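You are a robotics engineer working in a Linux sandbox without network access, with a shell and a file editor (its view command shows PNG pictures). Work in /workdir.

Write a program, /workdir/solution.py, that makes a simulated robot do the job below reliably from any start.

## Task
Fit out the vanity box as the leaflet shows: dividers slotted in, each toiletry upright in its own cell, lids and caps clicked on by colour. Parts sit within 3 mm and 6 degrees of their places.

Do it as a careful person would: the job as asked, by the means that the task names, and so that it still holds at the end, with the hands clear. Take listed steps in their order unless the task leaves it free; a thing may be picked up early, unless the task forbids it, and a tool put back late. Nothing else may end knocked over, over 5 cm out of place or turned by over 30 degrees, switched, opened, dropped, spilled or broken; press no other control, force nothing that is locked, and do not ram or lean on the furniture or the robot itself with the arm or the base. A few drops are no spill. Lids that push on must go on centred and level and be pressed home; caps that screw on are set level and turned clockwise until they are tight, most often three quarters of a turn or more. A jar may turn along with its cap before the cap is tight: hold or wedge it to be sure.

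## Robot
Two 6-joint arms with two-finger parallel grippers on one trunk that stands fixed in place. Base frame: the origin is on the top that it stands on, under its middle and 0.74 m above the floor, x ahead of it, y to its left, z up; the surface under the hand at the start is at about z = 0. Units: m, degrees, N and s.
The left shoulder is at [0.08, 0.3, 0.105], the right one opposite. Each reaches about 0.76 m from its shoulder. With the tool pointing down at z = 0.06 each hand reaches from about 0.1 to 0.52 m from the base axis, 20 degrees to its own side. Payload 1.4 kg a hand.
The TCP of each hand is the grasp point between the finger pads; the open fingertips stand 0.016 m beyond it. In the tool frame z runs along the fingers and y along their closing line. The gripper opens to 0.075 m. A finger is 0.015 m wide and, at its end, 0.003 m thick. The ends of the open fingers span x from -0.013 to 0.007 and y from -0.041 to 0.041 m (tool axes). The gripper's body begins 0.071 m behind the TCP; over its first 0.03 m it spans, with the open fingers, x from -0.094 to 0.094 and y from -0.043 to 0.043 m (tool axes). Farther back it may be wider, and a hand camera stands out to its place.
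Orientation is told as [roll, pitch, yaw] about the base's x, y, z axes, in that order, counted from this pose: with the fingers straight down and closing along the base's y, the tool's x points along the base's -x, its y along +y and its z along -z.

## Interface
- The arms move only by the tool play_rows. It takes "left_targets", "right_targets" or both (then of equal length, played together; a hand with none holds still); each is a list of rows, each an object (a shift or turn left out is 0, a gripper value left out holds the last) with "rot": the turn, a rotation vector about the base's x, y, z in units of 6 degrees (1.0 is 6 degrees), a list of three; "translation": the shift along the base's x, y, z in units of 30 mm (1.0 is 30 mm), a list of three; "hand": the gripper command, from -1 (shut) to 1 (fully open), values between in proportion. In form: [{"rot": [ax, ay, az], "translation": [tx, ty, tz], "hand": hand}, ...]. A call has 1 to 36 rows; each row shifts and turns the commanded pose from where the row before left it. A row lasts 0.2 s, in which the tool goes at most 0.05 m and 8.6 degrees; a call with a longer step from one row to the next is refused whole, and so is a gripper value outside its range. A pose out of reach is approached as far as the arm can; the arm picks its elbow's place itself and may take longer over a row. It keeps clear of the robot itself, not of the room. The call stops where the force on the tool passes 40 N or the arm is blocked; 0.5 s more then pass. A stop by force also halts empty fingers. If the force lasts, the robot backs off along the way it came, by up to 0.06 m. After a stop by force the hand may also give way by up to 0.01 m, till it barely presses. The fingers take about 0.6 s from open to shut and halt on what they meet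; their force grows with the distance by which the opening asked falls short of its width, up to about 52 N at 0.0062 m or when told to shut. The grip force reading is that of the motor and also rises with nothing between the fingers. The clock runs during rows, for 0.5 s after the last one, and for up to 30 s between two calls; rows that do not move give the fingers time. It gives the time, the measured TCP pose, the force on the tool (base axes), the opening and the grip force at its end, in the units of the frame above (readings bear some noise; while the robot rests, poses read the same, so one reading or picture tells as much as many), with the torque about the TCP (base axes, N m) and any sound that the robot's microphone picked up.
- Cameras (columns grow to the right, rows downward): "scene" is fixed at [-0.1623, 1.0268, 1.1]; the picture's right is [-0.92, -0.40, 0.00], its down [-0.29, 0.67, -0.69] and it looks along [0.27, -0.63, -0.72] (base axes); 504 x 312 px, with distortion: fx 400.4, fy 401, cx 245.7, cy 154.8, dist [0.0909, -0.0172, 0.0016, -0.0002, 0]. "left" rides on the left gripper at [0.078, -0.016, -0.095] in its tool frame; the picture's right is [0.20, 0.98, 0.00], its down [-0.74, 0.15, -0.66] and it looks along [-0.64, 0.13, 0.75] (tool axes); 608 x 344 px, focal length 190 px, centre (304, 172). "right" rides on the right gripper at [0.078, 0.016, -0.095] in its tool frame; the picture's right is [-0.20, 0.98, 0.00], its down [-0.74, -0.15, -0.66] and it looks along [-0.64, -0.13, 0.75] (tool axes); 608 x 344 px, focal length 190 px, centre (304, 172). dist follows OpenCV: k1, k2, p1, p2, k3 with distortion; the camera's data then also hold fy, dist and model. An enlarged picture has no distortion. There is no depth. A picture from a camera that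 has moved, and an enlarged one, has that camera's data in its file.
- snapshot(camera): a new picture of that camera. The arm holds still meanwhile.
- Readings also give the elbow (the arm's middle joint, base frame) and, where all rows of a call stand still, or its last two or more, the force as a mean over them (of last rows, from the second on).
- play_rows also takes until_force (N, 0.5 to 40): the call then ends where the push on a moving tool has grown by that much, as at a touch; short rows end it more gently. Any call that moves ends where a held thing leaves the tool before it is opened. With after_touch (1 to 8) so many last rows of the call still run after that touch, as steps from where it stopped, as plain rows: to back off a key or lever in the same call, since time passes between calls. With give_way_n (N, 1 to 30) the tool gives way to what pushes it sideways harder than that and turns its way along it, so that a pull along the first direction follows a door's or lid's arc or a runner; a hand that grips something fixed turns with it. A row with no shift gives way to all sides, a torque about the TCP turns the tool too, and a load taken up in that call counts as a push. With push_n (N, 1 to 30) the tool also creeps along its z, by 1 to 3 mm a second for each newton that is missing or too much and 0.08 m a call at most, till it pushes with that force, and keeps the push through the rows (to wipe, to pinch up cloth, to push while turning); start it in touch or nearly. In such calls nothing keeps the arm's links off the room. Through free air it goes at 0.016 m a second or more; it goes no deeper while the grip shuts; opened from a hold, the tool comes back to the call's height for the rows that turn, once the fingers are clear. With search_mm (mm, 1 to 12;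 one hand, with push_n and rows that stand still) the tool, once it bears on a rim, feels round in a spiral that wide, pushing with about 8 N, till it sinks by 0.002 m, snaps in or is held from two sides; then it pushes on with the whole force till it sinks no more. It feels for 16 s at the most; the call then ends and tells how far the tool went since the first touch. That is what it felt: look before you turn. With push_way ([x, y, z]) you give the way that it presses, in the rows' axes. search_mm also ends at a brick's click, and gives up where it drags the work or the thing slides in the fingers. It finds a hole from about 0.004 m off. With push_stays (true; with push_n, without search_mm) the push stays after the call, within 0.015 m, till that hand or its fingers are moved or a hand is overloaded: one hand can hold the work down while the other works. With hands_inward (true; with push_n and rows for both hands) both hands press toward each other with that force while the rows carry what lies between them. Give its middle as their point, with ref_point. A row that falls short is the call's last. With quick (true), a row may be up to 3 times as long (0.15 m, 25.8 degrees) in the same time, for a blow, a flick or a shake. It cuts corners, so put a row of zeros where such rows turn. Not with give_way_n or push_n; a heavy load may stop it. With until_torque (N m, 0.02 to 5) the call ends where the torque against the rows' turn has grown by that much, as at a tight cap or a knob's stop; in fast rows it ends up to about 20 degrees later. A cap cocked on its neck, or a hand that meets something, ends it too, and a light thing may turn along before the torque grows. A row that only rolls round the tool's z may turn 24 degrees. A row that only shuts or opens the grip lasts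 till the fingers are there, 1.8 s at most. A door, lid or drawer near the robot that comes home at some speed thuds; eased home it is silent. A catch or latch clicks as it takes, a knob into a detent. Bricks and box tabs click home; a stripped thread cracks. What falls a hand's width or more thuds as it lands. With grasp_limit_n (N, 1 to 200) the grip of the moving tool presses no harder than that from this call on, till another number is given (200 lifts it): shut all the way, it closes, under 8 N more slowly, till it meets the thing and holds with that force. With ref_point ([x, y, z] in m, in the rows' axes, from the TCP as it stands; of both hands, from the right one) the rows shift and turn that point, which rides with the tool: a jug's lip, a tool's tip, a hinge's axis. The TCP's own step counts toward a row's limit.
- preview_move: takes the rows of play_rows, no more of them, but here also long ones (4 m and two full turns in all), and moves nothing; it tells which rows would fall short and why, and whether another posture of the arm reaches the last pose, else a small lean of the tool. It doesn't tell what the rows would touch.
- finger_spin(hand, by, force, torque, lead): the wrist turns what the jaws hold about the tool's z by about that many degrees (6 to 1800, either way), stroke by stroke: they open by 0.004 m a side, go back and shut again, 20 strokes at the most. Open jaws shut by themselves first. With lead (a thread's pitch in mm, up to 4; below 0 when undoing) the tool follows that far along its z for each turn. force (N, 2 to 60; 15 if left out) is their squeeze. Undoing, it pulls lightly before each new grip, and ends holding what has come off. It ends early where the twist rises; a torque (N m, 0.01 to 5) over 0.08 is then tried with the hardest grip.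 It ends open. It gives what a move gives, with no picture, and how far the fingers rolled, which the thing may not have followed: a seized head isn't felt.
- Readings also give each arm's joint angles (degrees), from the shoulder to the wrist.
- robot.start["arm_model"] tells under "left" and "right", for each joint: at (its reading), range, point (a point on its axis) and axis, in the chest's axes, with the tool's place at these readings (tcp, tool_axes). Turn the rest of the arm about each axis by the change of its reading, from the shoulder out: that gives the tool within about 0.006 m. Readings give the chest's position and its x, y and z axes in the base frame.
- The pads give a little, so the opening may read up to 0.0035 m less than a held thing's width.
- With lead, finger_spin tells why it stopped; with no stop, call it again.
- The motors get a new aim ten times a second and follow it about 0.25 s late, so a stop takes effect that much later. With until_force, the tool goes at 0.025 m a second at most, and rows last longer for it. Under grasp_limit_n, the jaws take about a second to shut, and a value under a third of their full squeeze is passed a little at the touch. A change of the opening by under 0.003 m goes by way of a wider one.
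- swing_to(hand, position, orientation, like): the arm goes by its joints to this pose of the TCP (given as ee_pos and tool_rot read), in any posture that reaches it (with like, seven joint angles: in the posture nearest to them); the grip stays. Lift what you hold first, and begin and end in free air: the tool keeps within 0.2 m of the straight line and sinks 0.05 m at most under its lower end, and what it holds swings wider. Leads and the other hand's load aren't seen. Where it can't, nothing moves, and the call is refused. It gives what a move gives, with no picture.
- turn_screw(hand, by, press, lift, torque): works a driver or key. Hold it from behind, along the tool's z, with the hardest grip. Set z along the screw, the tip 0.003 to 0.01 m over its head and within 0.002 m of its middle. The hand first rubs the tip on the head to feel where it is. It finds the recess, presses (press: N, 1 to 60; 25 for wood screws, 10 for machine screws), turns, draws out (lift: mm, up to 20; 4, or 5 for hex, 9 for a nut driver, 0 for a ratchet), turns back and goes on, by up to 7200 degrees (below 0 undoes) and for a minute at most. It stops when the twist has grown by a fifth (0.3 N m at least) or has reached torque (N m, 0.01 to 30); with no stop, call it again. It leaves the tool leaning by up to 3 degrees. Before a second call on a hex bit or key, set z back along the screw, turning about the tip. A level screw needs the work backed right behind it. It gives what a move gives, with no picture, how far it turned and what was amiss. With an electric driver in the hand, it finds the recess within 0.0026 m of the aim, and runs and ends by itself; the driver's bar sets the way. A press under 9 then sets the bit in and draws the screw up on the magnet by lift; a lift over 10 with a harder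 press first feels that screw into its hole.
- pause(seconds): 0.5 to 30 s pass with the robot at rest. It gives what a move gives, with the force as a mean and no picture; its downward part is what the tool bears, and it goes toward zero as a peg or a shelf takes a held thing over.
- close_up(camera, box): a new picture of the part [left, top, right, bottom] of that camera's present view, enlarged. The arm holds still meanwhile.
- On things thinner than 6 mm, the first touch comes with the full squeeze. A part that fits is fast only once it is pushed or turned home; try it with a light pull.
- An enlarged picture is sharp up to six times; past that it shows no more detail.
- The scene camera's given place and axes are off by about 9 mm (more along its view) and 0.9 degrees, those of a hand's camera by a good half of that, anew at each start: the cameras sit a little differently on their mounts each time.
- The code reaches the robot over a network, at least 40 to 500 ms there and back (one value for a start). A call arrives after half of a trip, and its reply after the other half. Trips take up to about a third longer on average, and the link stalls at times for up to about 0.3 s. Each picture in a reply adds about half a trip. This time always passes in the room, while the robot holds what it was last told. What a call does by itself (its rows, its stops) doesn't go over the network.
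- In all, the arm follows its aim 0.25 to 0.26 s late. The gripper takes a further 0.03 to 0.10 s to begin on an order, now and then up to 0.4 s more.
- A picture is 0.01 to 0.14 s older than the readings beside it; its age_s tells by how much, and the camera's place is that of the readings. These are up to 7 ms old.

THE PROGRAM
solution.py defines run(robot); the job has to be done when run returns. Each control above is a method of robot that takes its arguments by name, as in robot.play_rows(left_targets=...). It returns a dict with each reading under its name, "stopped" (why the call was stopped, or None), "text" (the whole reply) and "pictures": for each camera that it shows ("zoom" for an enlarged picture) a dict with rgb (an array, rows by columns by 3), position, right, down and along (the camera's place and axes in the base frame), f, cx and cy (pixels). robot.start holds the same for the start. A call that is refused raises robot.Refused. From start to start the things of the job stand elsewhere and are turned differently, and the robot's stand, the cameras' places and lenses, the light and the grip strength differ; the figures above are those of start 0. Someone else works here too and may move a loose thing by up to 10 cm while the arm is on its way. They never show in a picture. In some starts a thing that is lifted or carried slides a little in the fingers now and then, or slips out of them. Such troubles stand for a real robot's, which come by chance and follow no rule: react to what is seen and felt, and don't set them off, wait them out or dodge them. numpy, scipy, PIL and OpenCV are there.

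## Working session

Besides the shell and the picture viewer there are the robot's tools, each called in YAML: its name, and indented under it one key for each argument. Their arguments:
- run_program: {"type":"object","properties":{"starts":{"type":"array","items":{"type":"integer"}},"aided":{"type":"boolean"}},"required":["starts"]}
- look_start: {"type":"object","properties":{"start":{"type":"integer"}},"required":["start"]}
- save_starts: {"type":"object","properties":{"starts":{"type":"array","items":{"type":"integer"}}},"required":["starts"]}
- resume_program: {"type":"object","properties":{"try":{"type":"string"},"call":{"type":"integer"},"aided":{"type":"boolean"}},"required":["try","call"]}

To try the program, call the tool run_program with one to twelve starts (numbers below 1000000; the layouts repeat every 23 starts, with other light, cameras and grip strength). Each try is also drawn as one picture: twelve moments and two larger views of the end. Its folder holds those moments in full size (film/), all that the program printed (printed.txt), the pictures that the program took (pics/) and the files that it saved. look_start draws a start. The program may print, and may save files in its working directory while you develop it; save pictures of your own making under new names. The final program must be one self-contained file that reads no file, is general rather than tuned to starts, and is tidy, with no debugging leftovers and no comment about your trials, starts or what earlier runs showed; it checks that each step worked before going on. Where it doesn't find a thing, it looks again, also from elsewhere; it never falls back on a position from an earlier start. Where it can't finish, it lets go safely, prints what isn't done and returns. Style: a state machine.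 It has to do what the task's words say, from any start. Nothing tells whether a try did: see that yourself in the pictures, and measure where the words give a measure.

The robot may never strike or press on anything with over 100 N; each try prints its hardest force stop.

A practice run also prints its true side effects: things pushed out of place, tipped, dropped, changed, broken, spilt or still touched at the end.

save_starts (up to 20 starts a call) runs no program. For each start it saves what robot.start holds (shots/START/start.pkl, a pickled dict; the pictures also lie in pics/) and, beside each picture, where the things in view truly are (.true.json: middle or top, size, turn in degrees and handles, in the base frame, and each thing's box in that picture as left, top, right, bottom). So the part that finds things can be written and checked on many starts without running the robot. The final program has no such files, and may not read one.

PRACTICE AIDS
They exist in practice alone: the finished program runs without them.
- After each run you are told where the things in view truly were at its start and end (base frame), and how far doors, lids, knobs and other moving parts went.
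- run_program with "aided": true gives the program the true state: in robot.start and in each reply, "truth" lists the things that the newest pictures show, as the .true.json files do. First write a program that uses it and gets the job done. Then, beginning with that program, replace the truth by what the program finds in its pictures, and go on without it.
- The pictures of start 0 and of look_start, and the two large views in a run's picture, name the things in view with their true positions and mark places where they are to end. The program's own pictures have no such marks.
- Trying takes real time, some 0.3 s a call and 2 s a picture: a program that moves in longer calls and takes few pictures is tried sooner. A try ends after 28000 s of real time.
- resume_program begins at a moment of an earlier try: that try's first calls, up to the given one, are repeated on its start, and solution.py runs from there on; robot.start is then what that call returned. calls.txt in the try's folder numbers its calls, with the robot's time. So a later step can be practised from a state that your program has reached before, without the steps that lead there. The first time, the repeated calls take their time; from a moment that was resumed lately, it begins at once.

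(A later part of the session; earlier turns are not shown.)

```bash
cd /workdir; cat src/n_job.py
```

```text
# ---------------------------------------------------------------- the job, as a state machine

ATTEMPTS, TROUBLES = 10, 30
DEPTH = (RIM - FLOOR) * MM


class Job:
    """Each state is a method that does one step, checks it, and returns the next state."""

    def __init__(self, robot):
        self.rng, self.refusal = np.random.default_rng(0), robot.Refused
        self.room = Room(self.rng)
        self.rig = Rig(Link(robot), self.room, self.rng)
        self.arms, self.calibration = self.rig.arms, Calibration(self.rig.arms, self.room)
        self.shots, self.surveys, self.troubles, self.interrupted, self.reviewed = [], 0, 0, None, False
        self.part, self.seen, self.leg, self.witness, self.snaps, self.retries = None, None, None, None, 0, 0

    def run(self, state):
        while state:
            try:
                checkpoint(self, state)  # dev
                state = state()
            except (Trouble, self.refusal) as trouble:
                print(f"{state.__name__}, {self.part.name if self.part else 'the table'}: {trouble}")
                say("TROUBLE", trouble)  # dev
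                self.troubles += 1
                self.room.box_lost |= isinstance(trouble, BoxLost)
                self.interrupted = self.interrupted if state in (self.recover, self.seek_box) else state
                state = self.recover if self.troubles < TROUBLES + 8 else self.give_up

    # -- getting to know the arms and the table

    def wake(self):
        for arm in self.arms:
            arm.swing_up()
            self.rig.park(arm)
        return self.calibrate

    def calibrate(self):
        """Each arm looks at the box from several postures, which tells its errors."""
        box = self.room.box
        middle = np.array([(0.33 + x, 0.03 + y, 0) for x in (-0.12, 0.12) for y in (-0.25, 0, 0.25)])
        rim = np.array([(x, y, RIM * MM) for x in (-0.1, 0, 0.1) for y in (-0.09, 0, 0.09)])
        for arm in self.arms:
            shots, been = [], []
            while len(self.calibration.sightings[arm]) < 6:
                if len(shots) == 14:
                    raise Trouble("the box does not show")
                points = middle if box.T is None else apply(box.T, rim)
                shots.append(self.rig.face(points, arm, distance=0.27 if shots else 0.38, unlike=been).look())
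                been.append(arm.posture)
                arm.white = table_colour(shots)
                shots[-1].balance(arm.white)
                self.calibration.add_fingers(shots[-1])
                self.calibration.add_box(shots[-1])
            self.shots += shots
            self.rig.park(arm)
        self.room.bound(self.room.back, min(self.room.right, box.T[1, 3] - 0.52))
        return self.survey

    def table_cells(self):
        y = self.room.box.T[1, 3]
        return np.array([(x, y + aside, 0.02) for x in np.arange(0, 0.7, 0.035) for aside in np.arange(-0.6, 0.62, 0.035)
                         if x < 0.5 or abs(aside) > 0.18])

    def survey(self):
        """Looks over the table, again and from elsewhere for as long as something is missing."""
        room, cells = self.room, self.table_cells()
        need = np.ones(len(cells)) if not self.surveys else self.rng.uniform(0.5, 1, len(cells))
        self.surveys += 1
        for arm in self.arms:
            self.rig.park(self.rig.other(arm))
            for shot in self.rig.scan(arm, cells, need, 4 if self.surveys > 1 else 6):
                self.calibration.add_box(shot)
                self.shots = self.shots[-47:] + [shot]
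        for shot in self.shots:
            shot.place()
            shot.balance(shot.arm.white)
        if room.leaflet.T is None:
            room.top = table_top((-0.2, -1.1), (1.0, 1.1))
            room.find_walls(self.shots)
            room.find_leaflet(self.shots)
        if any(board.T is None for board in room.boards):
            room.find_boards(self.shots)
        if any(thing.T is None for thing in [room.leaflet] + room.boards):
            return self.survey if self.surveys < 8 else self.give_up
        room.find_dividers(self.shots)
        for part in sorted(room.parts, key=lambda part: (part.kind == "cover", part.paint == "white", -part.reach)):
            if part.T is None:
                room.find_part(part, self.shots, *room.table)
        say("survey", [p.name for p in room.parts if p.T is None])  # dev
        if any(part.T is None for part in room.parts) and self.surveys < 3:
            return self.survey
        room.unsure = False
        return self.orient

    def orient(self):
        """Tells the box's front from its back."""
        for k in range(4):
            if self.room.find_front(self.shots):
                self.shots = []
                return self.choose
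            T = self.room.box.T @ flat_pose(0, 0, k * np.pi)
            wall = apply(T, np.array([(x, -96, z) for x in (-60, 0, 60) for z in (12, 40)]) * MM)
            if T[0, 1] > -0.5:
                self.shots.append(self.rig.face(wall, elevation=40, facing=[-T[:3, 1]]).look(wall))
        raise Trouble("the box's front does not show")

    # -- one part after the other

    def choose(self):
        """The first part in the leaflet's order that is not in its place."""
        self.part, self.leg, self.witness, self.snaps, self.retries = None, None, None, self.rig.link.snaps, 0
        for part in self.room.parts:
            if not part.placed and self.worth_trying(part) and (not part.host or part.host.placed):
                self.part, self.reviewed = part, False
                part.attempts += 1
                return self.seek if part.T is None or part.lost else self.approach
        return self.finish if self.reviewed else self.review

    def worth_trying(self, part):
        return part.attempts < ATTEMPTS and self.troubles < TROUBLES

    @property
    def snapped(self):
        return self.part.host and self.rig.link.snaps > self.snaps

    def approach(self):
        """Plans a carry, goes over the part and looks whether it lies as the plan takes it to."""
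        part, room, as_planned = self.part, self.room, False
        for _ in range(4):
            if not part.top_known and not room.stands_upright(part):
                return self.read_print
            if as_planned:
                return self.grasp
            leg = self.leg = plan_leg(part, room, self.arms)
            if not leg:
                return self.seek
            hand = leg.start @ leg.grip
            say(part.name, leg.arm.side, "final" * leg.final, np.round(leg.note, 1), "lean", round(np.arctan2(leg.grip[0, 2] + leg.grip[1, 2], -leg.grip[2, 2]) / DEG), (leg.grip[:3, 3] / MM).round())  # dev
            self.rig.hover(leg.arm, hand, max(0.045, part.corners[:, 2].max() - hand[2, 3] + 0.035), WIDEST)
            if not self.sight(leg.arm, leg.start):
                return self.seek
            say("off plan", (twist_to(leg.start, self.seen) * U6).round(1))  # dev
            as_planned = norm(part.centre - part.at(leg.start).centre) < 8 * MM and norm(twist_to(leg.start, part.T)[3:]) < 6 * DEG
        if not as_planned:
            raise Trouble("its pose is unclear")
        return self.grasp

    def sight(self, arm, like):
        """Finds the part from where an arm's camera is; tells whether it shows."""
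        T = self.room.recognise(self.part, arm.look(around(self.part, 15 * MM)))
        if T is not None:
            self.part.T = self.seen = nearest_turn(self.part, T, like)
            self.room.ground(self.part)
        return T is not None

    def read_print(self):
        """Looks at the printed sides of a carton or tub that is not standing, to tell its top from its foot."""
        part, been = self.part, []
        while not part.top_known and len(been) < 4:
            sides = unit([side + 0.4 * EZ for side in (part.T[:3, 1], -part.T[:3, 1]) if side[2] > -0.5])
            arm = self.rig.face(part.corners, distance=0.17, facing=sides, unlike=been)
            been.append(arm.posture)
            if not self.sight(arm, part.T):
                return self.seek
        part.top_known, part.attempts = True, part.attempts - 0.5
        return self.choose

    def grasp(self):
        """Brings the fingers round the part, shuts them and lifts it."""
        part, leg, arm = self.part, self.leg, self.leg.arm
        hand = self.seen @ leg.grip
        opening = self.rig.opening_for(arm, part.T @ leg.grip, leg.width, part, part.host)
        arm.open_to(opening)
        if opening - leg.width < 11 * MM:
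            entry = part.at(self.seen).corners[:, 2].max() - hand[2, 3] + 0.02
            self.rig.descend(arm, hand, entry)
            arm.settle(shifted(hand, entry * way_out(hand)), TIPS, 1.2 * MM, 3)
        if self.rig.descend(arm, hand, 3 * MM) > 6 * MM:
            raise Trouble("the fingers do not get round it")
        arm.settle(hand, TIPS, (0.7 if part.kind == "cover" else 1.0 if part.kind == "divider" else 1.5) * MM, 4)
        say("grasp miss", (twist_to(hand, arm.hand) * U6).round(1), "opening", round(opening / MM))  # dev
        if norm((arm.hand - hand)[:3, 3]) > 5 * MM:
            raise Trouble("the fingers do not get round it")
        arm.open_to(0, grasp_limit_n=25 if part.kind == "carton" else 200)
        say("width", round((arm.width - leg.width) / MM, 1))  # dev
        if not -4.5 * MM < arm.width - leg.width < 3 * MM or arm.width < MM:
            raise Trouble("the grip is amiss")
        arm.held, arm.hold = part, centred(inv(leg.grip), inv(arm.hand) @ self.seen)
        return self.carry if self.lift(self.rig.withdraw) else self.release

    def lift(self, go_up):
        """Takes the held part up; tells whether it comes free. A divider that takes the box along is pushed home instead."""
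        part, arm, room = self.part, self.leg.arm, self.room
        start, before = arm.hand, room.box.at(room.box.T)
        slotted = part.kind == "divider" and room.in_box(part.centre) and part.corners[:, 2].min() < RIM * MM
        go_up(arm, room.lift_for(part, part.T))
        if not slotted:
            return True
        with suppress(BoxLost):
            self.rig.watch_box(arm)
            say("box moved", norm(room.box.corners - before.corners).max().round(4))  # dev
            if norm(room.box.corners - before.corners).max() < 8 * MM:
                return True
        room.move_box(before.T, part)
        self.rig.descend(arm, start, 0, False)
        arm.press(self.target(), PAD * EZ, 12)
        say("wedged")  # dev
        return False

    def carry(self):
        """Takes the part over the end of its leg."""
        part, leg, arm = self.part, self.leg, self.leg.arm
        self.rig.hover(arm, leg.end @ inv(arm.hold), self.room.lift_for(part, leg.end) + 3 * MM, arm.width)
        self.witness = None
        if not leg.final:
            return self.set_down
        return {"divider": self.slot_in, "cover": self.put_on}.get(part.kind, self.stand_in)

    def set_down(self):
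        """Leaves the part on the table, to be taken anew."""
        part, arm = self.part, self.leg.arm
        self.rig.watch_held(arm, [arm.look(around(part, 8 * MM))], 6)
        hand = self.leg.end @ inv(arm.hold)
        self.rig.descend(arm, hand, 8 * MM)
        for depth in np.arange(-4, 13, 3) * MM:
            if self.rig.descend(arm, hand, -depth, False) > 3 * MM:
                break
        say("set down", round(depth / MM), (twist_to(hand, arm.hand) * U6).round(1))  # dev
        self.let_go()
        self.room.ground(part)
        part.attempts -= 0.5
        return self.choose

    def let_go(self):
        part, arm = self.part, self.leg.arm
        arm.relax()
        arm.held = None
        arm.open_to(self.rig.opening_for(arm, arm.hand, self.leg.width, part, part.host))
        self.rig.withdraw(arm, max(0.04, part.corners[:, 2].max() - arm.hand[2, 3] + 0.03))

    def target(self):
        """The hand's pose with the held part in its place."""
        return nearest_turn(self.part, self.room.goal(self.part), self.part.T) @ inv(self.leg.arm.hold)

    def measure(self, error, points=None, beside=None):
        """Finds, with both cameras, how the held part stands to the box, if it has shifted by up to so many mm."""
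        part, arm = self.part, self.leg.arm
        own = self.rig.watch_box(arm)
        self.rig.watch_held(arm, [own if points is None else arm.look(points)] + self.rig.testimony(self.witness, points), error, beside)
        if hand_gap(arm, self.target()[None], arm.width + PLAY, self.room.obstacles(part, part.host))[0] < 0:
            raise Trouble("as it is held, there is no room for the fingers")

    def line_up(self, above, points, tolerance, tries=6):
        """Brings the held part so far above its place, with some of its points true to a tolerance."""
        arm, hand = self.leg.arm, self.target()
        if arm.hand[2, 3] > hand[2, 3] + above + 6 * MM:
            self.rig.descend(arm, hand, above + MM)
        arm.settle(shifted(hand, above * EZ), apply(arm.hold, points), tolerance, tries)
        say("line up", round(above / MM), (twist_to(shifted(hand, above * EZ) @ arm.hold, self.part.T) * U6).round(1))  # dev

    def stand_in(self):
        """Lowers a bottle, tin, tub, carton or pot into its cell."""
        part, arm, rig = self.part, self.leg.arm, self.rig
        foot = 0.02 * np.array([EX, -EX]) * (not part.round)
        axis = np.vstack([foot, 0.6 * part.size * EZ])
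        points = np.vstack([part.corners, part.at(self.room.goal(part)).corners + 0.02 * EZ])
        self.witness = rig.call_witness(arm, points, [arm.hand[:3, 1], -arm.hand[:3, 1]], 45)
        self.measure(6, around(part, 10 * MM))
        self.line_up(DEPTH + 3 * MM, axis, 1.2 * MM)
        for above in (DEPTH - 12 * MM, 4 * MM):
            if rig.descend(arm, self.target(), above) > 5 * MM:
                raise Trouble("it does not go into its cell")
        rig.watch_box(arm)
        self.line_up(0.7 * MM, axis, 0.65 * MM, 9)
        return self.release

    def slot_in(self):
        """Lowers a divider level into its slots, while the other hand's camera watches both its ends."""
        part, arm, rig = self.part, self.leg.arm, self.rig
        ends = np.array([EX, -EX]) * part.size[0] / 2
        points = np.vstack([part.corners, part.at(self.room.goal(part)).corners + DEPTH * EZ])
        self.witness = rig.call_witness(arm, points, [part.T[:3, 1], -part.T[:3, 1]], 40)
        for error, above in ((6, 5 * MM), (1.5, 1.5 * MM)):
            self.measure(error)
            self.line_up(DEPTH + above, ends, 0.7 * MM)
        self.line_up(DEPTH - 2.5 * MM, ends, 0.8 * MM, 4)
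        hand = self.target()
        for above in (DEPTH - 12 * MM, 12 * MM, -2 * MM):
            rig.descend(arm, hand, above, above > 0)
            if above < 0:
                arm.press(hand, PAD * EZ, 6)
            rig.watch_held(arm, rig.testimony(self.witness) or [rig.watch_box(arm)], 3)
            heights = apply(part.T, ends)[:, 2] - self.room.goal(part)[2, 3]
            say("lowered", round(above / MM), (heights / MM).round(1), (twist_to(hand, arm.hand) * U6).round(1))  # dev
            if heights.max() > max(above, 0) + 6 * MM:
                raise Trouble("it sticks in its slots")
        return self.release

    def put_on(self):
        """Sets a cap or lid centred and level over its neck and presses it until it snaps."""
        part, host, arm, rig = self.part, self.part.host, self.leg.arm, self.rig
        rim = np.r_[np.eye(3)[:2], -np.eye(3)[:2]] * 0.02
        neck = host.size[2] - part.home[2, 3]
        points = np.vstack([around(part, 6 * MM), apply(host.T, host.shape.corners[host.shape.corners[:, 2] > 0.6 * host.size[2]])])
        self.witness = rig.call_witness(arm, points, [arm.hand[:3, 1], -arm.hand[:3, 1]], 35)
        self.measure(5, points, {host: STANDING})
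        for _ in range(3):
            self.line_up(neck + 5 * MM, rim, 0.7 * MM)
            self.measure(1.5, points, {host: STANDING})
            say("host", (twist_to(nearest_turn(host, self.room.goal(host), host.T), host.T) * U6).round(1))  # dev
            self.line_up(neck + 1.5 * MM, rim, 0.55 * MM, 8)
            self.line_up(neck - 2.5 * MM, rim, 0.8 * MM, 3)
            hand = self.target()
            short = rig.descend(arm, hand, 0, False)
            say("seated", round(short / MM, 1), (twist_to(hand, arm.hand) * U6).round(1))  # dev
            if self.snapped or short < 0.55 * neck:
                self.press(hand, arm.hold[:3, 3], (5, 9, 13, 17))
                return self.release
        raise Trouble("it does not go over its neck")

    def press(self, hand, point, forces):
        """Bears down harder and harder until the cover snaps."""
        for force in forces:
            if not self.snapped:
                self.leg.arm.press(hand, point, force)
                say("press", force, (twist_to(hand, self.leg.arm.hand) * U6).round(1), self.rig.link.reading[self.leg.arm.side + "_ft_force"], self.snapped)  # dev

    def push_home(self):
        """Presses with the shut fingers on a cover that sits on its neck but has not snapped."""
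        part, arm = self.part, self.leg.arm
        arm.open_to(0)
        tip = FINGERTIP[apply(arm.hand, FINGERTIP)[:, 2].argmin()]
        hand = shifted(arm.hand, apply(part.T, part.size[2] * EZ) - apply(arm.hand, tip))
        arm.settle(shifted(hand, 5 * MM * EZ), np.array([tip, 0 * tip]), MM)
        self.press(hand, tip, (3, 10, 17, 24))
        self.rig.withdraw(arm, 0.04)
        return self.check if self.snapped else self.choose

    def release(self):
        self.let_go()
        return self.check

    def check(self):
        """Looks whether the part is in its place. A cover that has snapped on is one with its host from here on."""
        if self.snapped:
            self.part.placed, self.part = True, self.part.host
            self.part.wear_cover()
            grips_of.cache_clear()
        part, arm, room = self.part, self.leg.arm, self.room
        part.placed = False
        self.rig.spread(arm)
        self.rig.watch_box(arm)
        points = around(part, 6 * MM)
        shown = room.inspect(part, [arm.look(points)] + self.rig.testimony(self.witness, points))
        say("check", shown and room.is_home(part, 2 * MM), (twist_to(nearest_turn(part, room.goal(part), part.T), part.T) * U6).round(1), true_error(self, part))  # dev
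        if part.host:
            return self.push_home if shown and room.is_home(part, 4 * MM) else self.choose
        part.placed = shown and room.is_home(part, part.leeway) or self.second_look(part, part.leeway)
        if part.placed and part.kind == "divider":
            part.T = nearest_turn(part, room.goal(part), part.T)
        return self.choose

    def second_look(self, part, leeway, shots=()):
        """Whether close views from both hands, with the fingers out of the way, show a part in its place."""
        closer = self.rig.views(around(part.at(self.room.goal(part)), 8 * MM), 0.18, 1)
        shown = self.room.inspect(part, [*closer, *shots])
        say("second look", part.name, shown, (twist_to(nearest_turn(part, self.room.goal(part), part.T), part.T) * U6).round(1), true_error(self, part))  # dev
        return shown and self.room.is_home(part, leeway)

    def review(self):
        """Looks at the toiletries once more, as any of them may have been jostled since its check."""
        room = self.room
        toiletries = [part for part in room.parts if part.placed and part.kind in ("round", "carton")]
        shots = self.rig.views(np.vstack([thing.corners for thing in [room.box] + toiletries]), 0.24, 2) if toiletries else []
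        for part in toiletries:
            if not (room.inspect(part, shots) and room.is_home(part, 2 * MM)):
                part.placed = self.second_look(part, max(2.4 * MM, part.leeway), shots)
            say("review", part.name, part.placed, (twist_to(nearest_turn(part, room.goal(part), part.T), part.T) * U6).round(1), true_error(self, part))  # dev
        self.reviewed = True
        return self.choose

    def seek(self):
        """Looks for a part that is not where it was thought to be: close by at first, then all over the table."""
        part, room = self.part, self.room
        last = None if part.T is None else part.centre[:2]
        if last is not None and not part.lost:
            part.missed_at.append(part.centre)
        part.T, part.lost, room.unsure, shots, been = None, False, True, [], []
        cells = self.table_cells()
        need = np.ones(len(cells))
        for radius in (0.14, 0.22, None, None)[2 * (last is None):]:
            if radius:
                points = np.array([(*(last + radius * np.array(way)), 0.02) for way in itertools.product((-0.7, 0, 0.7), repeat=2)])
                for _ in range(3):
                    shots.append(self.rig.face(points, distance=0.18 + radius, elevation=60, unlike=been).look())
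                    been.append(shots[-1].arm.posture)
                area = np.maximum(last - radius, room.table[0]), np.minimum(last + radius, room.table[1])
            else:
                for arm in self.arms:
                    self.rig.park(self.rig.other(arm))
                    shots += self.rig.scan(arm, cells, need, 5)
                area = room.table
            room.find_part(part, shots, *area, RIM)
            if part.T is not None:
                break
        room.unsure = False
        if part.T is None:
            part.attempts += 2
        return self.choose

    def seek_box(self):
        """Finds the box anew, with the camera of a free hand."""
        room, been = self.room, []
        rim = np.array([(x, y, RIM * MM) for x in (-0.17, 0, 0.17) for y in (-0.17, 0, 0.17)])
        for _ in range(4):
            for arm in self.arms:
                if not arm.held:
                    shot = self.rig.face(apply(room.box.T, rim), arm, distance=0.36, unlike=been).look()
                    been.append(arm.posture)
                    if room.find_box(shot, *(each.held for each in self.arms)):
                        return self.resume
        raise Trouble("the box does not show")

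    def recover(self):
        """After any trouble: backs off with what is still held, or else with open fingers."""
        for arm in self.arms:
            arm.relax()
        if self.leg:
            part, leg, arm = self.part, self.leg, self.leg.arm
            if arm.held and self.snapped:
                return self.release
            part.shunned.append((arm, (leg.end if arm.held else leg.start) @ leg.grip))
            if arm.held:
                arm.open_to(0)
                if arm.width < max(MM, leg.width - 6 * MM):
                    arm.held, part.lost = None, True
            if arm.held and not self.lift(self.rig.back_off):
                return self.release
            if not arm.held and arm.hand[2, 3] < 0.13:
                if arm.width < leg.width + PLAY:
                    arm.open_to(leg.width + 2 * PLAY)
                self.rig.back_off(arm, 0.05)
        for arm in self.arms:
            self.rig.back_off(arm, 0)
        return self.seek_box if self.room.box_lost else self.resume

    def resume(self):
        """Picks the job up again after a trouble."""
        self.retries += 1
        if not self.part:
            return self.interrupted
        if self.leg and self.leg.arm.held:
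            return self.replan
        if self.snapped or self.interrupted in (self.release, self.check) and self.retries < 5:
            return self.check
        return self.choose

    def replan(self):
        """Goes on with the part as it is held: to its place twice more, then by way of a new grip, or else back."""
        part = self.part
        part.attempts += 1
        leg = plan_leg(part, self.room, self.arms, self.worth_trying(part) and (self.retries < 3 or part.kind == "divider"))
        if leg:
            self.leg = leg
        elif part.kind == "divider" and self.worth_trying(part):
            return self.square_up
        else:
            self.leg.end, self.leg.final = self.seen, False
        return self.carry

    def square_up(self):
        """Rests the low end of a divider that has turned in the fingers on the box's rim, and lets it turn back in a light grip."""
        part, leg, arm = self.part, self.leg, self.leg.arm
        swing = twist_to(arm.hold, inv(leg.grip))[4]
        hold = turned(arm.hold, swing * EY, PAD * EZ)
        hand = nearest_turn(part, self.room.goal(part), leg.end) @ pose(14 * MM * EY + DEPTH * EZ) @ inv(hold)
        along = (hand @ arm.hold)[:3, 0]
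        hand = shifted(hand, -np.sign(along[2]) * (3 * MM + 0.03 * abs(swing)) * unit(along * [1, 1, 0]))
        self.rig.hover(arm, hand, 0.85 * abs(swing) * part.size[0] + 8 * MM, arm.width)
        arm.open_to(0, grasp_limit_n=10)
        self.rig.descend(arm, hand, -MM)
        arm.open_to(0, grasp_limit_n=200)
        arm.hold = hold
        self.rig.withdraw(arm, 0.015)
        return self.carry

    def finish(self):
        for arm in self.arms:
            self.rig.park(arm)
        return self.report

    def give_up(self):
        """Lowers whatever is held until it meets something, and lets it go."""
        for arm in self.arms:
            with suppress(Trouble, self.refusal):
                if arm.held:
                    self.rig.descend(arm, arm.hand, 4 * MM - arm.held.corners[:, 2].min(), False)
            with suppress(Trouble, self.refusal):
                arm.held = None
                arm.relax()
                arm.open_to(WIDEST)
                self.rig.withdraw(arm, 0.08)
        return self.report

    def report(self):
        missing = [part.name for part in self.room.parts if not part.placed]
        print("Not done: " + ", ".join(missing) if missing else "The vanity box is fitted out.")


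def centred(planned, found):
    """How a part sits in the fingers once they have squared it: as planned across the pads, as found along them."""
    twist = twist_to(planned, found)
    pad = apply(inv(planned), PAD * EZ)
    T = turned(planned, twist[4] * EY, PAD * EZ)
    return shifted(T, (apply(found, pad) - PAD * EZ) * [1, 0, 1])


def run(robot):
    job = Job(robot)
    job.run(job.wake)
```

```bash
cd /workdir/dev; python3 v2.py 044_start92 978 1017 1034 1038 1054 1057; cat rp.py; cat ../src/b_paints.py ../src/h_search.py
```

```text
"""Replays the pictures of a recorded run from a checkpoint; motions are skipped. FITS collects every fit."""
from core import *
import core
class R: log=[]
FITS=[];CUR=dict(i=0,D=None)
class End(BaseException): pass
def advance(link,to_picture=True):
    D=CUR['D'];off=D.get('offset',0)
    while True:
        if CUR['i']-off>=len(D['log']) or CUR['i']>=CUR['stop']: raise End
        n,k,r,_=D['log'][CUR['i']-off]
        if n in('snapshot','close_up') and not to_picture: break
        CUR['i']+=1
        if isinstance(r,str) or n=='preview_move': continue
        link.reading.update(r)
        if n in('snapshot','close_up'): break
    for a in link.arms:
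        if a.held: a.held.T=a.hand@a.hold
    return k,r
def look(self,points=None):
    k,r=advance(self.link);assert k['camera']==self.side,(CUR['i'],k,self.side)
    s=Shot(list(r["pictures"].values())[0],self,None if points is None else norm(points.mean(0)-(self.hand@self.mount)[:3,3]));s.call=CUR['i'];return s
def moved(arm):
    try: advance(arm.link,False)
    except End: pass
Arm.look=look
for n in('send','draw','settle','follow','glide','press','relax','open_to','play'): setattr(Arm,n,lambda s,*a,**k:moved(s))
Rig.go=lambda s,arm,*a,**k:moved(arm)
Rig.hover=lambda s,arm,*a,**k:moved(arm)
Rig.descend=lambda s,arm,*a,**k:moved(arm) or 0
Rig.withdraw=lambda s,arm,*a,**k:moved(arm)
Rig.viewpoint=lambda s,arm,*a,**k:(arm.posture,0)
_init=Fit.__init__
def init(s,views,world,free,marks=(),stages=((1,7),(0,5),(0,2.5))):
    s.before={m:m.T for m in free};_init(s,views,world,free,marks,stages)
    s.after={m:m.T for m in list(free)+list(views)+list(world)};s.call=CUR['i'];s.free,s.marks,s.stages=free,marks,stages;FITS.append(s)
Fit.__init__=init
_cache={}
def start(run,call,stop=None,quiet=False):
    if run not in _cache: _cache[run]=load(run)
    D=CUR['D']=_cache[run];CUR['i']=call
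    later=sorted(c for c in D['states'] if c>call);CUR['stop']=stop or (later[0] if later else 10**9)
    core.REC=R;core.checkpoint=lambda j,s:None;core.say=(lambda *a:None) if quiet else lambda *a:print(f"[{CUR['i']}]",*a)
    class Rob:
        class Refused(Exception): pass
    FITS.clear()
    return restore(Rob(),pickle.loads(D['states'][call]))
def step(state):
    try: return state()
    except End: pass
    except Trouble as e: core.say('TROUBLE',e)
def show(fit,view,crop=None,scale=2,gamma=0.7):
    """Expected edge points after the fit: green where matched, red where not."""
    for m,T in fit.after.items(): m.T=T
    im=cv2.resize(np.uint8(255*(view.rgb/255)**gamma),None,fx=scale,fy=scale,interpolation=cv2.INTER_CUBIC);allu=[]
    for t in fit.things:
        P,uv,ac,pa,_=expected_edges(view,t,view.hiders+fit.world)
        if not len(uv): continue
        off,mer=seen_edges(view,uv,ac,pa,3);good=(mer*(np.abs(off)<1.1)).max(1)/0.3
        for u,g in zip(uv,np.minimum(good,1)): cv2.circle(im,tuple(np.int32(np.round(((u+0.5)*scale-0.5)*16))),16,(int(255*(1-g)),int(255*g),0),-1,cv2.LINE_AA,4)
        allu+=list(uv)
    if crop and allu:
        lo=np.maximum(np.min(allu,0)-crop,0)*scale;hi=(np.max(allu,0)+crop)*scale;im=im[int(lo[1]):int(hi[1]),int(lo[0]):int(hi[0])]
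    return im
def sheet(ims,w=400,h=300,cols=3):
    out=[]
    for i in ims:
        s=min(w/i.shape[1],h/i.shape[0]);i=cv2.resize(i,None,fx=s,fy=s,interpolation=cv2.INTER_AREA if s<1 else cv2.INTER_CUBIC)[:h,:w]
        c=np.zeros((h,w,3),np.uint8);c[:i.shape[0],:i.shape[1]]=i;out.append(c)
    tile(out,cols=cols,rgb=True)
# ---------------------------------------------------------------- colours

# Against the table's grey: hue (degrees), its spread, range of saturation, range of brightness.
PAINTS = {
    "any": None,
    "label": None,
    "table": (0, 180, (0.0, 0.008), (0.45, 1.2)),
    "skirting": (42, 15, (0.08, 0.5), (0.08, 0.42)),
    "board": (27, 4, (0.38, 0.6), (0.4, 1.3)),
    "wood": (19, 11, (0.2, 0.72), (0.08, 0.8)),
    "felt": (145, 12, (0.13, 0.35), (0.1, 0.8)),
    "ply": (34, 5, (0.15, 0.38), (0.3, 1.8)),
    "white": (0, 35, (0.033, 0.11), (0.58, 2.2)),
    "paper": (-10, 20, (0.03, 0.07), (0.9, 2.0)),
    "snow": (0, 180, (0.0, 0.06), (1.45, 2.2)),
    "steel": (0, 180, (0.0, 0.11), (0.45, 2.2)),
    "black": (0, 180, (0.0, 0.14), (0.06, 0.45)),
    "pink": (-11, 7, (0.33, 0.6), (0.33, 1.3)),
    "green": (110, 17, (0.36, 0.75), (0.14, 0.9)),
    "yellow": (45, 4, (0.55, 1.0), (0.35, 1.3)),
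    "orange": (23, 4, (0.7, 1.15), (0.33, 1.2)),
    "purple": (-80, 16, (0.22, 0.5), (0.25, 1.0)),
    "blue": (-137, 7, (0.35, 0.95), (0.2, 1.3)),
    "red": (2, 6, (0.55, 1.45), (0.18, 1.2)),
    "balm": (40, 3, (0.32, 0.45), (0.8, 1.6)),
    "clay": (43, 4, (0.17, 0.25), (0.7, 1.4)),
}
PAINT = {name: i for i, name in enumerate(PAINTS)}
PAINT_NAMES = list(PAINTS)


def tones(rgb, white):
    """Two chroma coordinates and the logarithm of brightness, against the table's colour."""
    c = rgb / white
    level = c.mean(-1) + 0.02
    return np.stack([(2 * c[..., 0] - c[..., 1] - c[..., 2]) / (3 * level),
                     (c[..., 1] - c[..., 2]) / (np.sqrt(3) * level), np.log(level)], -1)


def likeness(tone, paint, dulled=False):
    """How well tones suit a paint, from 0 to 1; where shade or gloss may have dulled it, too dark or too pale counts little."""
    if PAINTS[paint] is None:
        return np.ones(tone.shape[:-1], np.float32)
    hue, spread, (pale, deep), (dark, bright) = PAINTS[paint]
    x, y, level = tone[..., 0], tone[..., 1], tone[..., 2]
    saturation = np.hypot(x, y)
    noise = 0.012 + 0.006 * np.exp(-level) + 0.1 * saturation
    off_hue = np.maximum(np.abs(wrap(np.arctan2(y, x) - hue * DEG)) - spread * DEG, 0) * saturation / noise
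    off_saturation = (saturation - np.clip(saturation, pale, deep)) / noise
    off_level = (level - np.clip(level, np.log(dark), np.log(bright))) / 0.2
    if dulled:
        off_saturation = np.where(saturation > 0.2 * pale, np.maximum(off_saturation, -0.9), off_saturation)
        off_level = np.maximum(off_level, -0.9)
    miss = off_hue ** 2 + off_saturation ** 2 + off_level ** 2
    return (1 / (1 + miss * miss)).astype(np.float32)


# ---------------------------------------------------------------- finding things by their colours

class Evidence:
    """What a view says about where a thing may be, beside the things that are known already."""

    def __init__(self, view, known):
        self.view = view
        w, h = view.size // 4
        grid = np.stack(np.meshgrid(np.arange(w), np.arange(h)), -1).reshape(-1, 2) * 4 + 1.5
        _, depth, _, paints = cast(view.hiders + known, view.eye, view.rays(grid))
        self.depth, self.usual = np.minimum(depth, 9).reshape(h, w), np.zeros(view.rgb.shape[:2], np.float32)
        for paint in np.unique(paints):
            name = PAINT_NAMES[paint]
            where = cv2.dilate(np.uint8(paints == paint).reshape(h, w), np.ones((3, 3)))
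            where = cv2.resize(where, tuple(view.size), interpolation=cv2.INTER_NEAREST)
            self.usual = np.maximum(self.usual, where * (view.like(name) if PAINTS[name] else np.float32(0.6)))

    def news(self, paint, at):
        """How well the pixels at (rows, columns) suit a paint and not the known things."""
        return self.view.like(paint, at) * (1 - self.usual[at])

    def pixels(self, uv):
        uv = np.clip(uv + 0.5, 0, self.view.size // 4 * 4 - 1).astype(int)
        return uv[..., 1], uv[..., 0]

    def weigh(self, thing, poses):
        """For each pose: the area that speaks for it less the area that speaks against it, and the area in sight.

        A thing should show its own paints, and they should end at its outline.
        """
        view, (points, normals, paints, area) = self.view, thing.shape.skin
        local = (inv(view.T) @ poses).astype(np.float32)
        X = apply(local, points.astype(np.float32))
        distance = np.sqrt(np.einsum("...i,...i", X, X))
        facing = -np.einsum("...i,...i", X, normals.astype(np.float32) @ local[:, :3, :3].transpose(0, 2, 1))
        uv = project(X, view.f, view.centre.astype(np.float32))
        v, u = self.pixels(uv)
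        shown = area * np.maximum(facing, 0) / distance * (view.inside(uv) & (self.depth[v // 4, u // 4] > distance - 6 * MM))
        worth = np.zeros(shown.shape, np.float32)
        for paint in np.unique(paints):
            name, at = PAINT_NAMES[paint], (v[:, paints == paint], u[:, paints == paint])
            like = view.like(name, at) if PAINTS[name] else np.maximum(view.like("white", at), view.like(thing.paint, at)).clip(0.55)
            worth[:, paints == paint] = like * (2 - self.usual[at]) - 1
        ways = np.c_[np.cos(np.arange(10) * 36 * DEG), np.sin(np.arange(10) * 36 * DEG)].astype(np.float32)
        ring = np.take_along_axis(uv, (uv @ ways.T).argmax(1)[..., None], 1)
        ring = ring + ways * (2 + 4 * MM * view.f / distance.mean(1))[:, None, None]
        around = self.news(thing.paint, self.pixels(np.concatenate([ring, (ring + np.roll(ring, 1, 1)) / 2], 1)))
        seen = shown.sum(1)
        return (shown * worth).sum(1) - 0.8 * around.mean(1) * seen, seen

    def votes(self, points, paints):
        """How well each point shows one of the paints, and whether it is in sight at all."""
        X = self.view.local(points)
        uv = project(X, self.view.f, self.view.centre)
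        v, u = self.pixels(uv)
        seen = self.view.inside(uv) & (self.depth[v // 4, u // 4] > norm(X) - 6 * MM)
        return np.max([self.news(paint, (v, u)) for paint in paints], 0) * seen, seen


def weigh(evidence, thing, poses):
    """The merit of each pose in several views: about 1 at best, and small if little is in sight."""
    weight, seen = np.sum([each.weigh(thing, poses) for each in evidence], 0)
    return weight / (0.3 * seen + 0.7 * len(evidence) * len(thing.shape.skin[0]) * thing.shape.skin[3] / 4)


def tally(evidence, paints, xs, ys, heights):
    """For a grid of points: the votes of all the views for some paints, and how many views see each point."""
    grid = np.stack(np.meshgrid(xs, ys, heights, indexing="ij"), -1)
    return np.sum([each.votes(grid, paints) for each in evidence], 0)


def likely_places(evidence, thing, low, high, count):
    """For each of a thing's cues, the places within an area at which the views agree best in showing it."""
    pitch = max(8 * MM, thing.reach / 8)
    heights = np.linspace(12 * MM, max(12 * MM, thing.shape.bounds[1][2]), 1 + int(thing.shape.bounds[1][2] / (2 * pitch)))
    xs, ys = (np.arange(a, b, pitch) for a, b in zip(low, high))
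    places = []
    for cue in thing.cues:
        votes, seen = tally(evidence, [cue], xs, ys, heights)
        score = cv2.GaussianBlur((votes / (seen + 1)).max(2) ** 2, (0, 0), 0.25 * thing.reach / pitch)
        for _ in range(count):
            i, j = np.unravel_index(score.argmax(), score.shape)
            place = np.array([xs[i], ys[j]])
            if score[i, j] > 0.01 and all(norm(place - other) > 0.4 * thing.reach for other in places):
                places.append(place)
            score[np.hypot(xs[:, None] - xs[i], ys - ys[j]) < 0.02 + thing.reach] = 0
    return places


def grounded(thing, centres, R, ground):
    """Poses with the middle over the centres and the lowest corner at the height of the ground."""
    T = pose(np.c_[centres[:, :2], ground], R)
    T[:, :2, 3] -= (R @ thing.middle)[:, :2]
    T[:, 2, 3] -= (thing.shape.corners @ R[:, 2].T).min(0)
    return T


def search(evidence, thing, place, rest, rng, ground=(0.0, 0.0), turn=np.pi):
    """The merit and the best pose of a thing that rests in some way near a place; poses are drawn and bred."""
    tilt, play, roll = np.array(rest) * DEG
    spread = 6 * MM + 0.3 * thing.reach
    drawn = rng.normal([*place, 0, np.mean(ground), tilt], [spread, spread, turn, np.ptp(ground), play], (300, 5))
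    for shrink in (0.4, 0.25, 0.12, 0.06, 0):
        drawn[:, 3] = np.clip(drawn[:, 3], *ground)
        poses = grounded(thing, drawn, spin(2, drawn[:, 2]) @ spin(0, drawn[:, 4]) @ spin(2, roll), drawn[:, 3])
        merit = weigh(evidence, thing, poses)
        order = np.argsort(-merit)
        elite = drawn[order[:10]]
        step = shrink * np.array([spread, spread, min(turn, 0.9), 2 * np.ptp(ground), play])
        drawn = np.vstack([elite, np.repeat(elite, 9, 0) + rng.normal(0, step, (90, 5))])
    return merit[order[0]], poses[order[0]]
```

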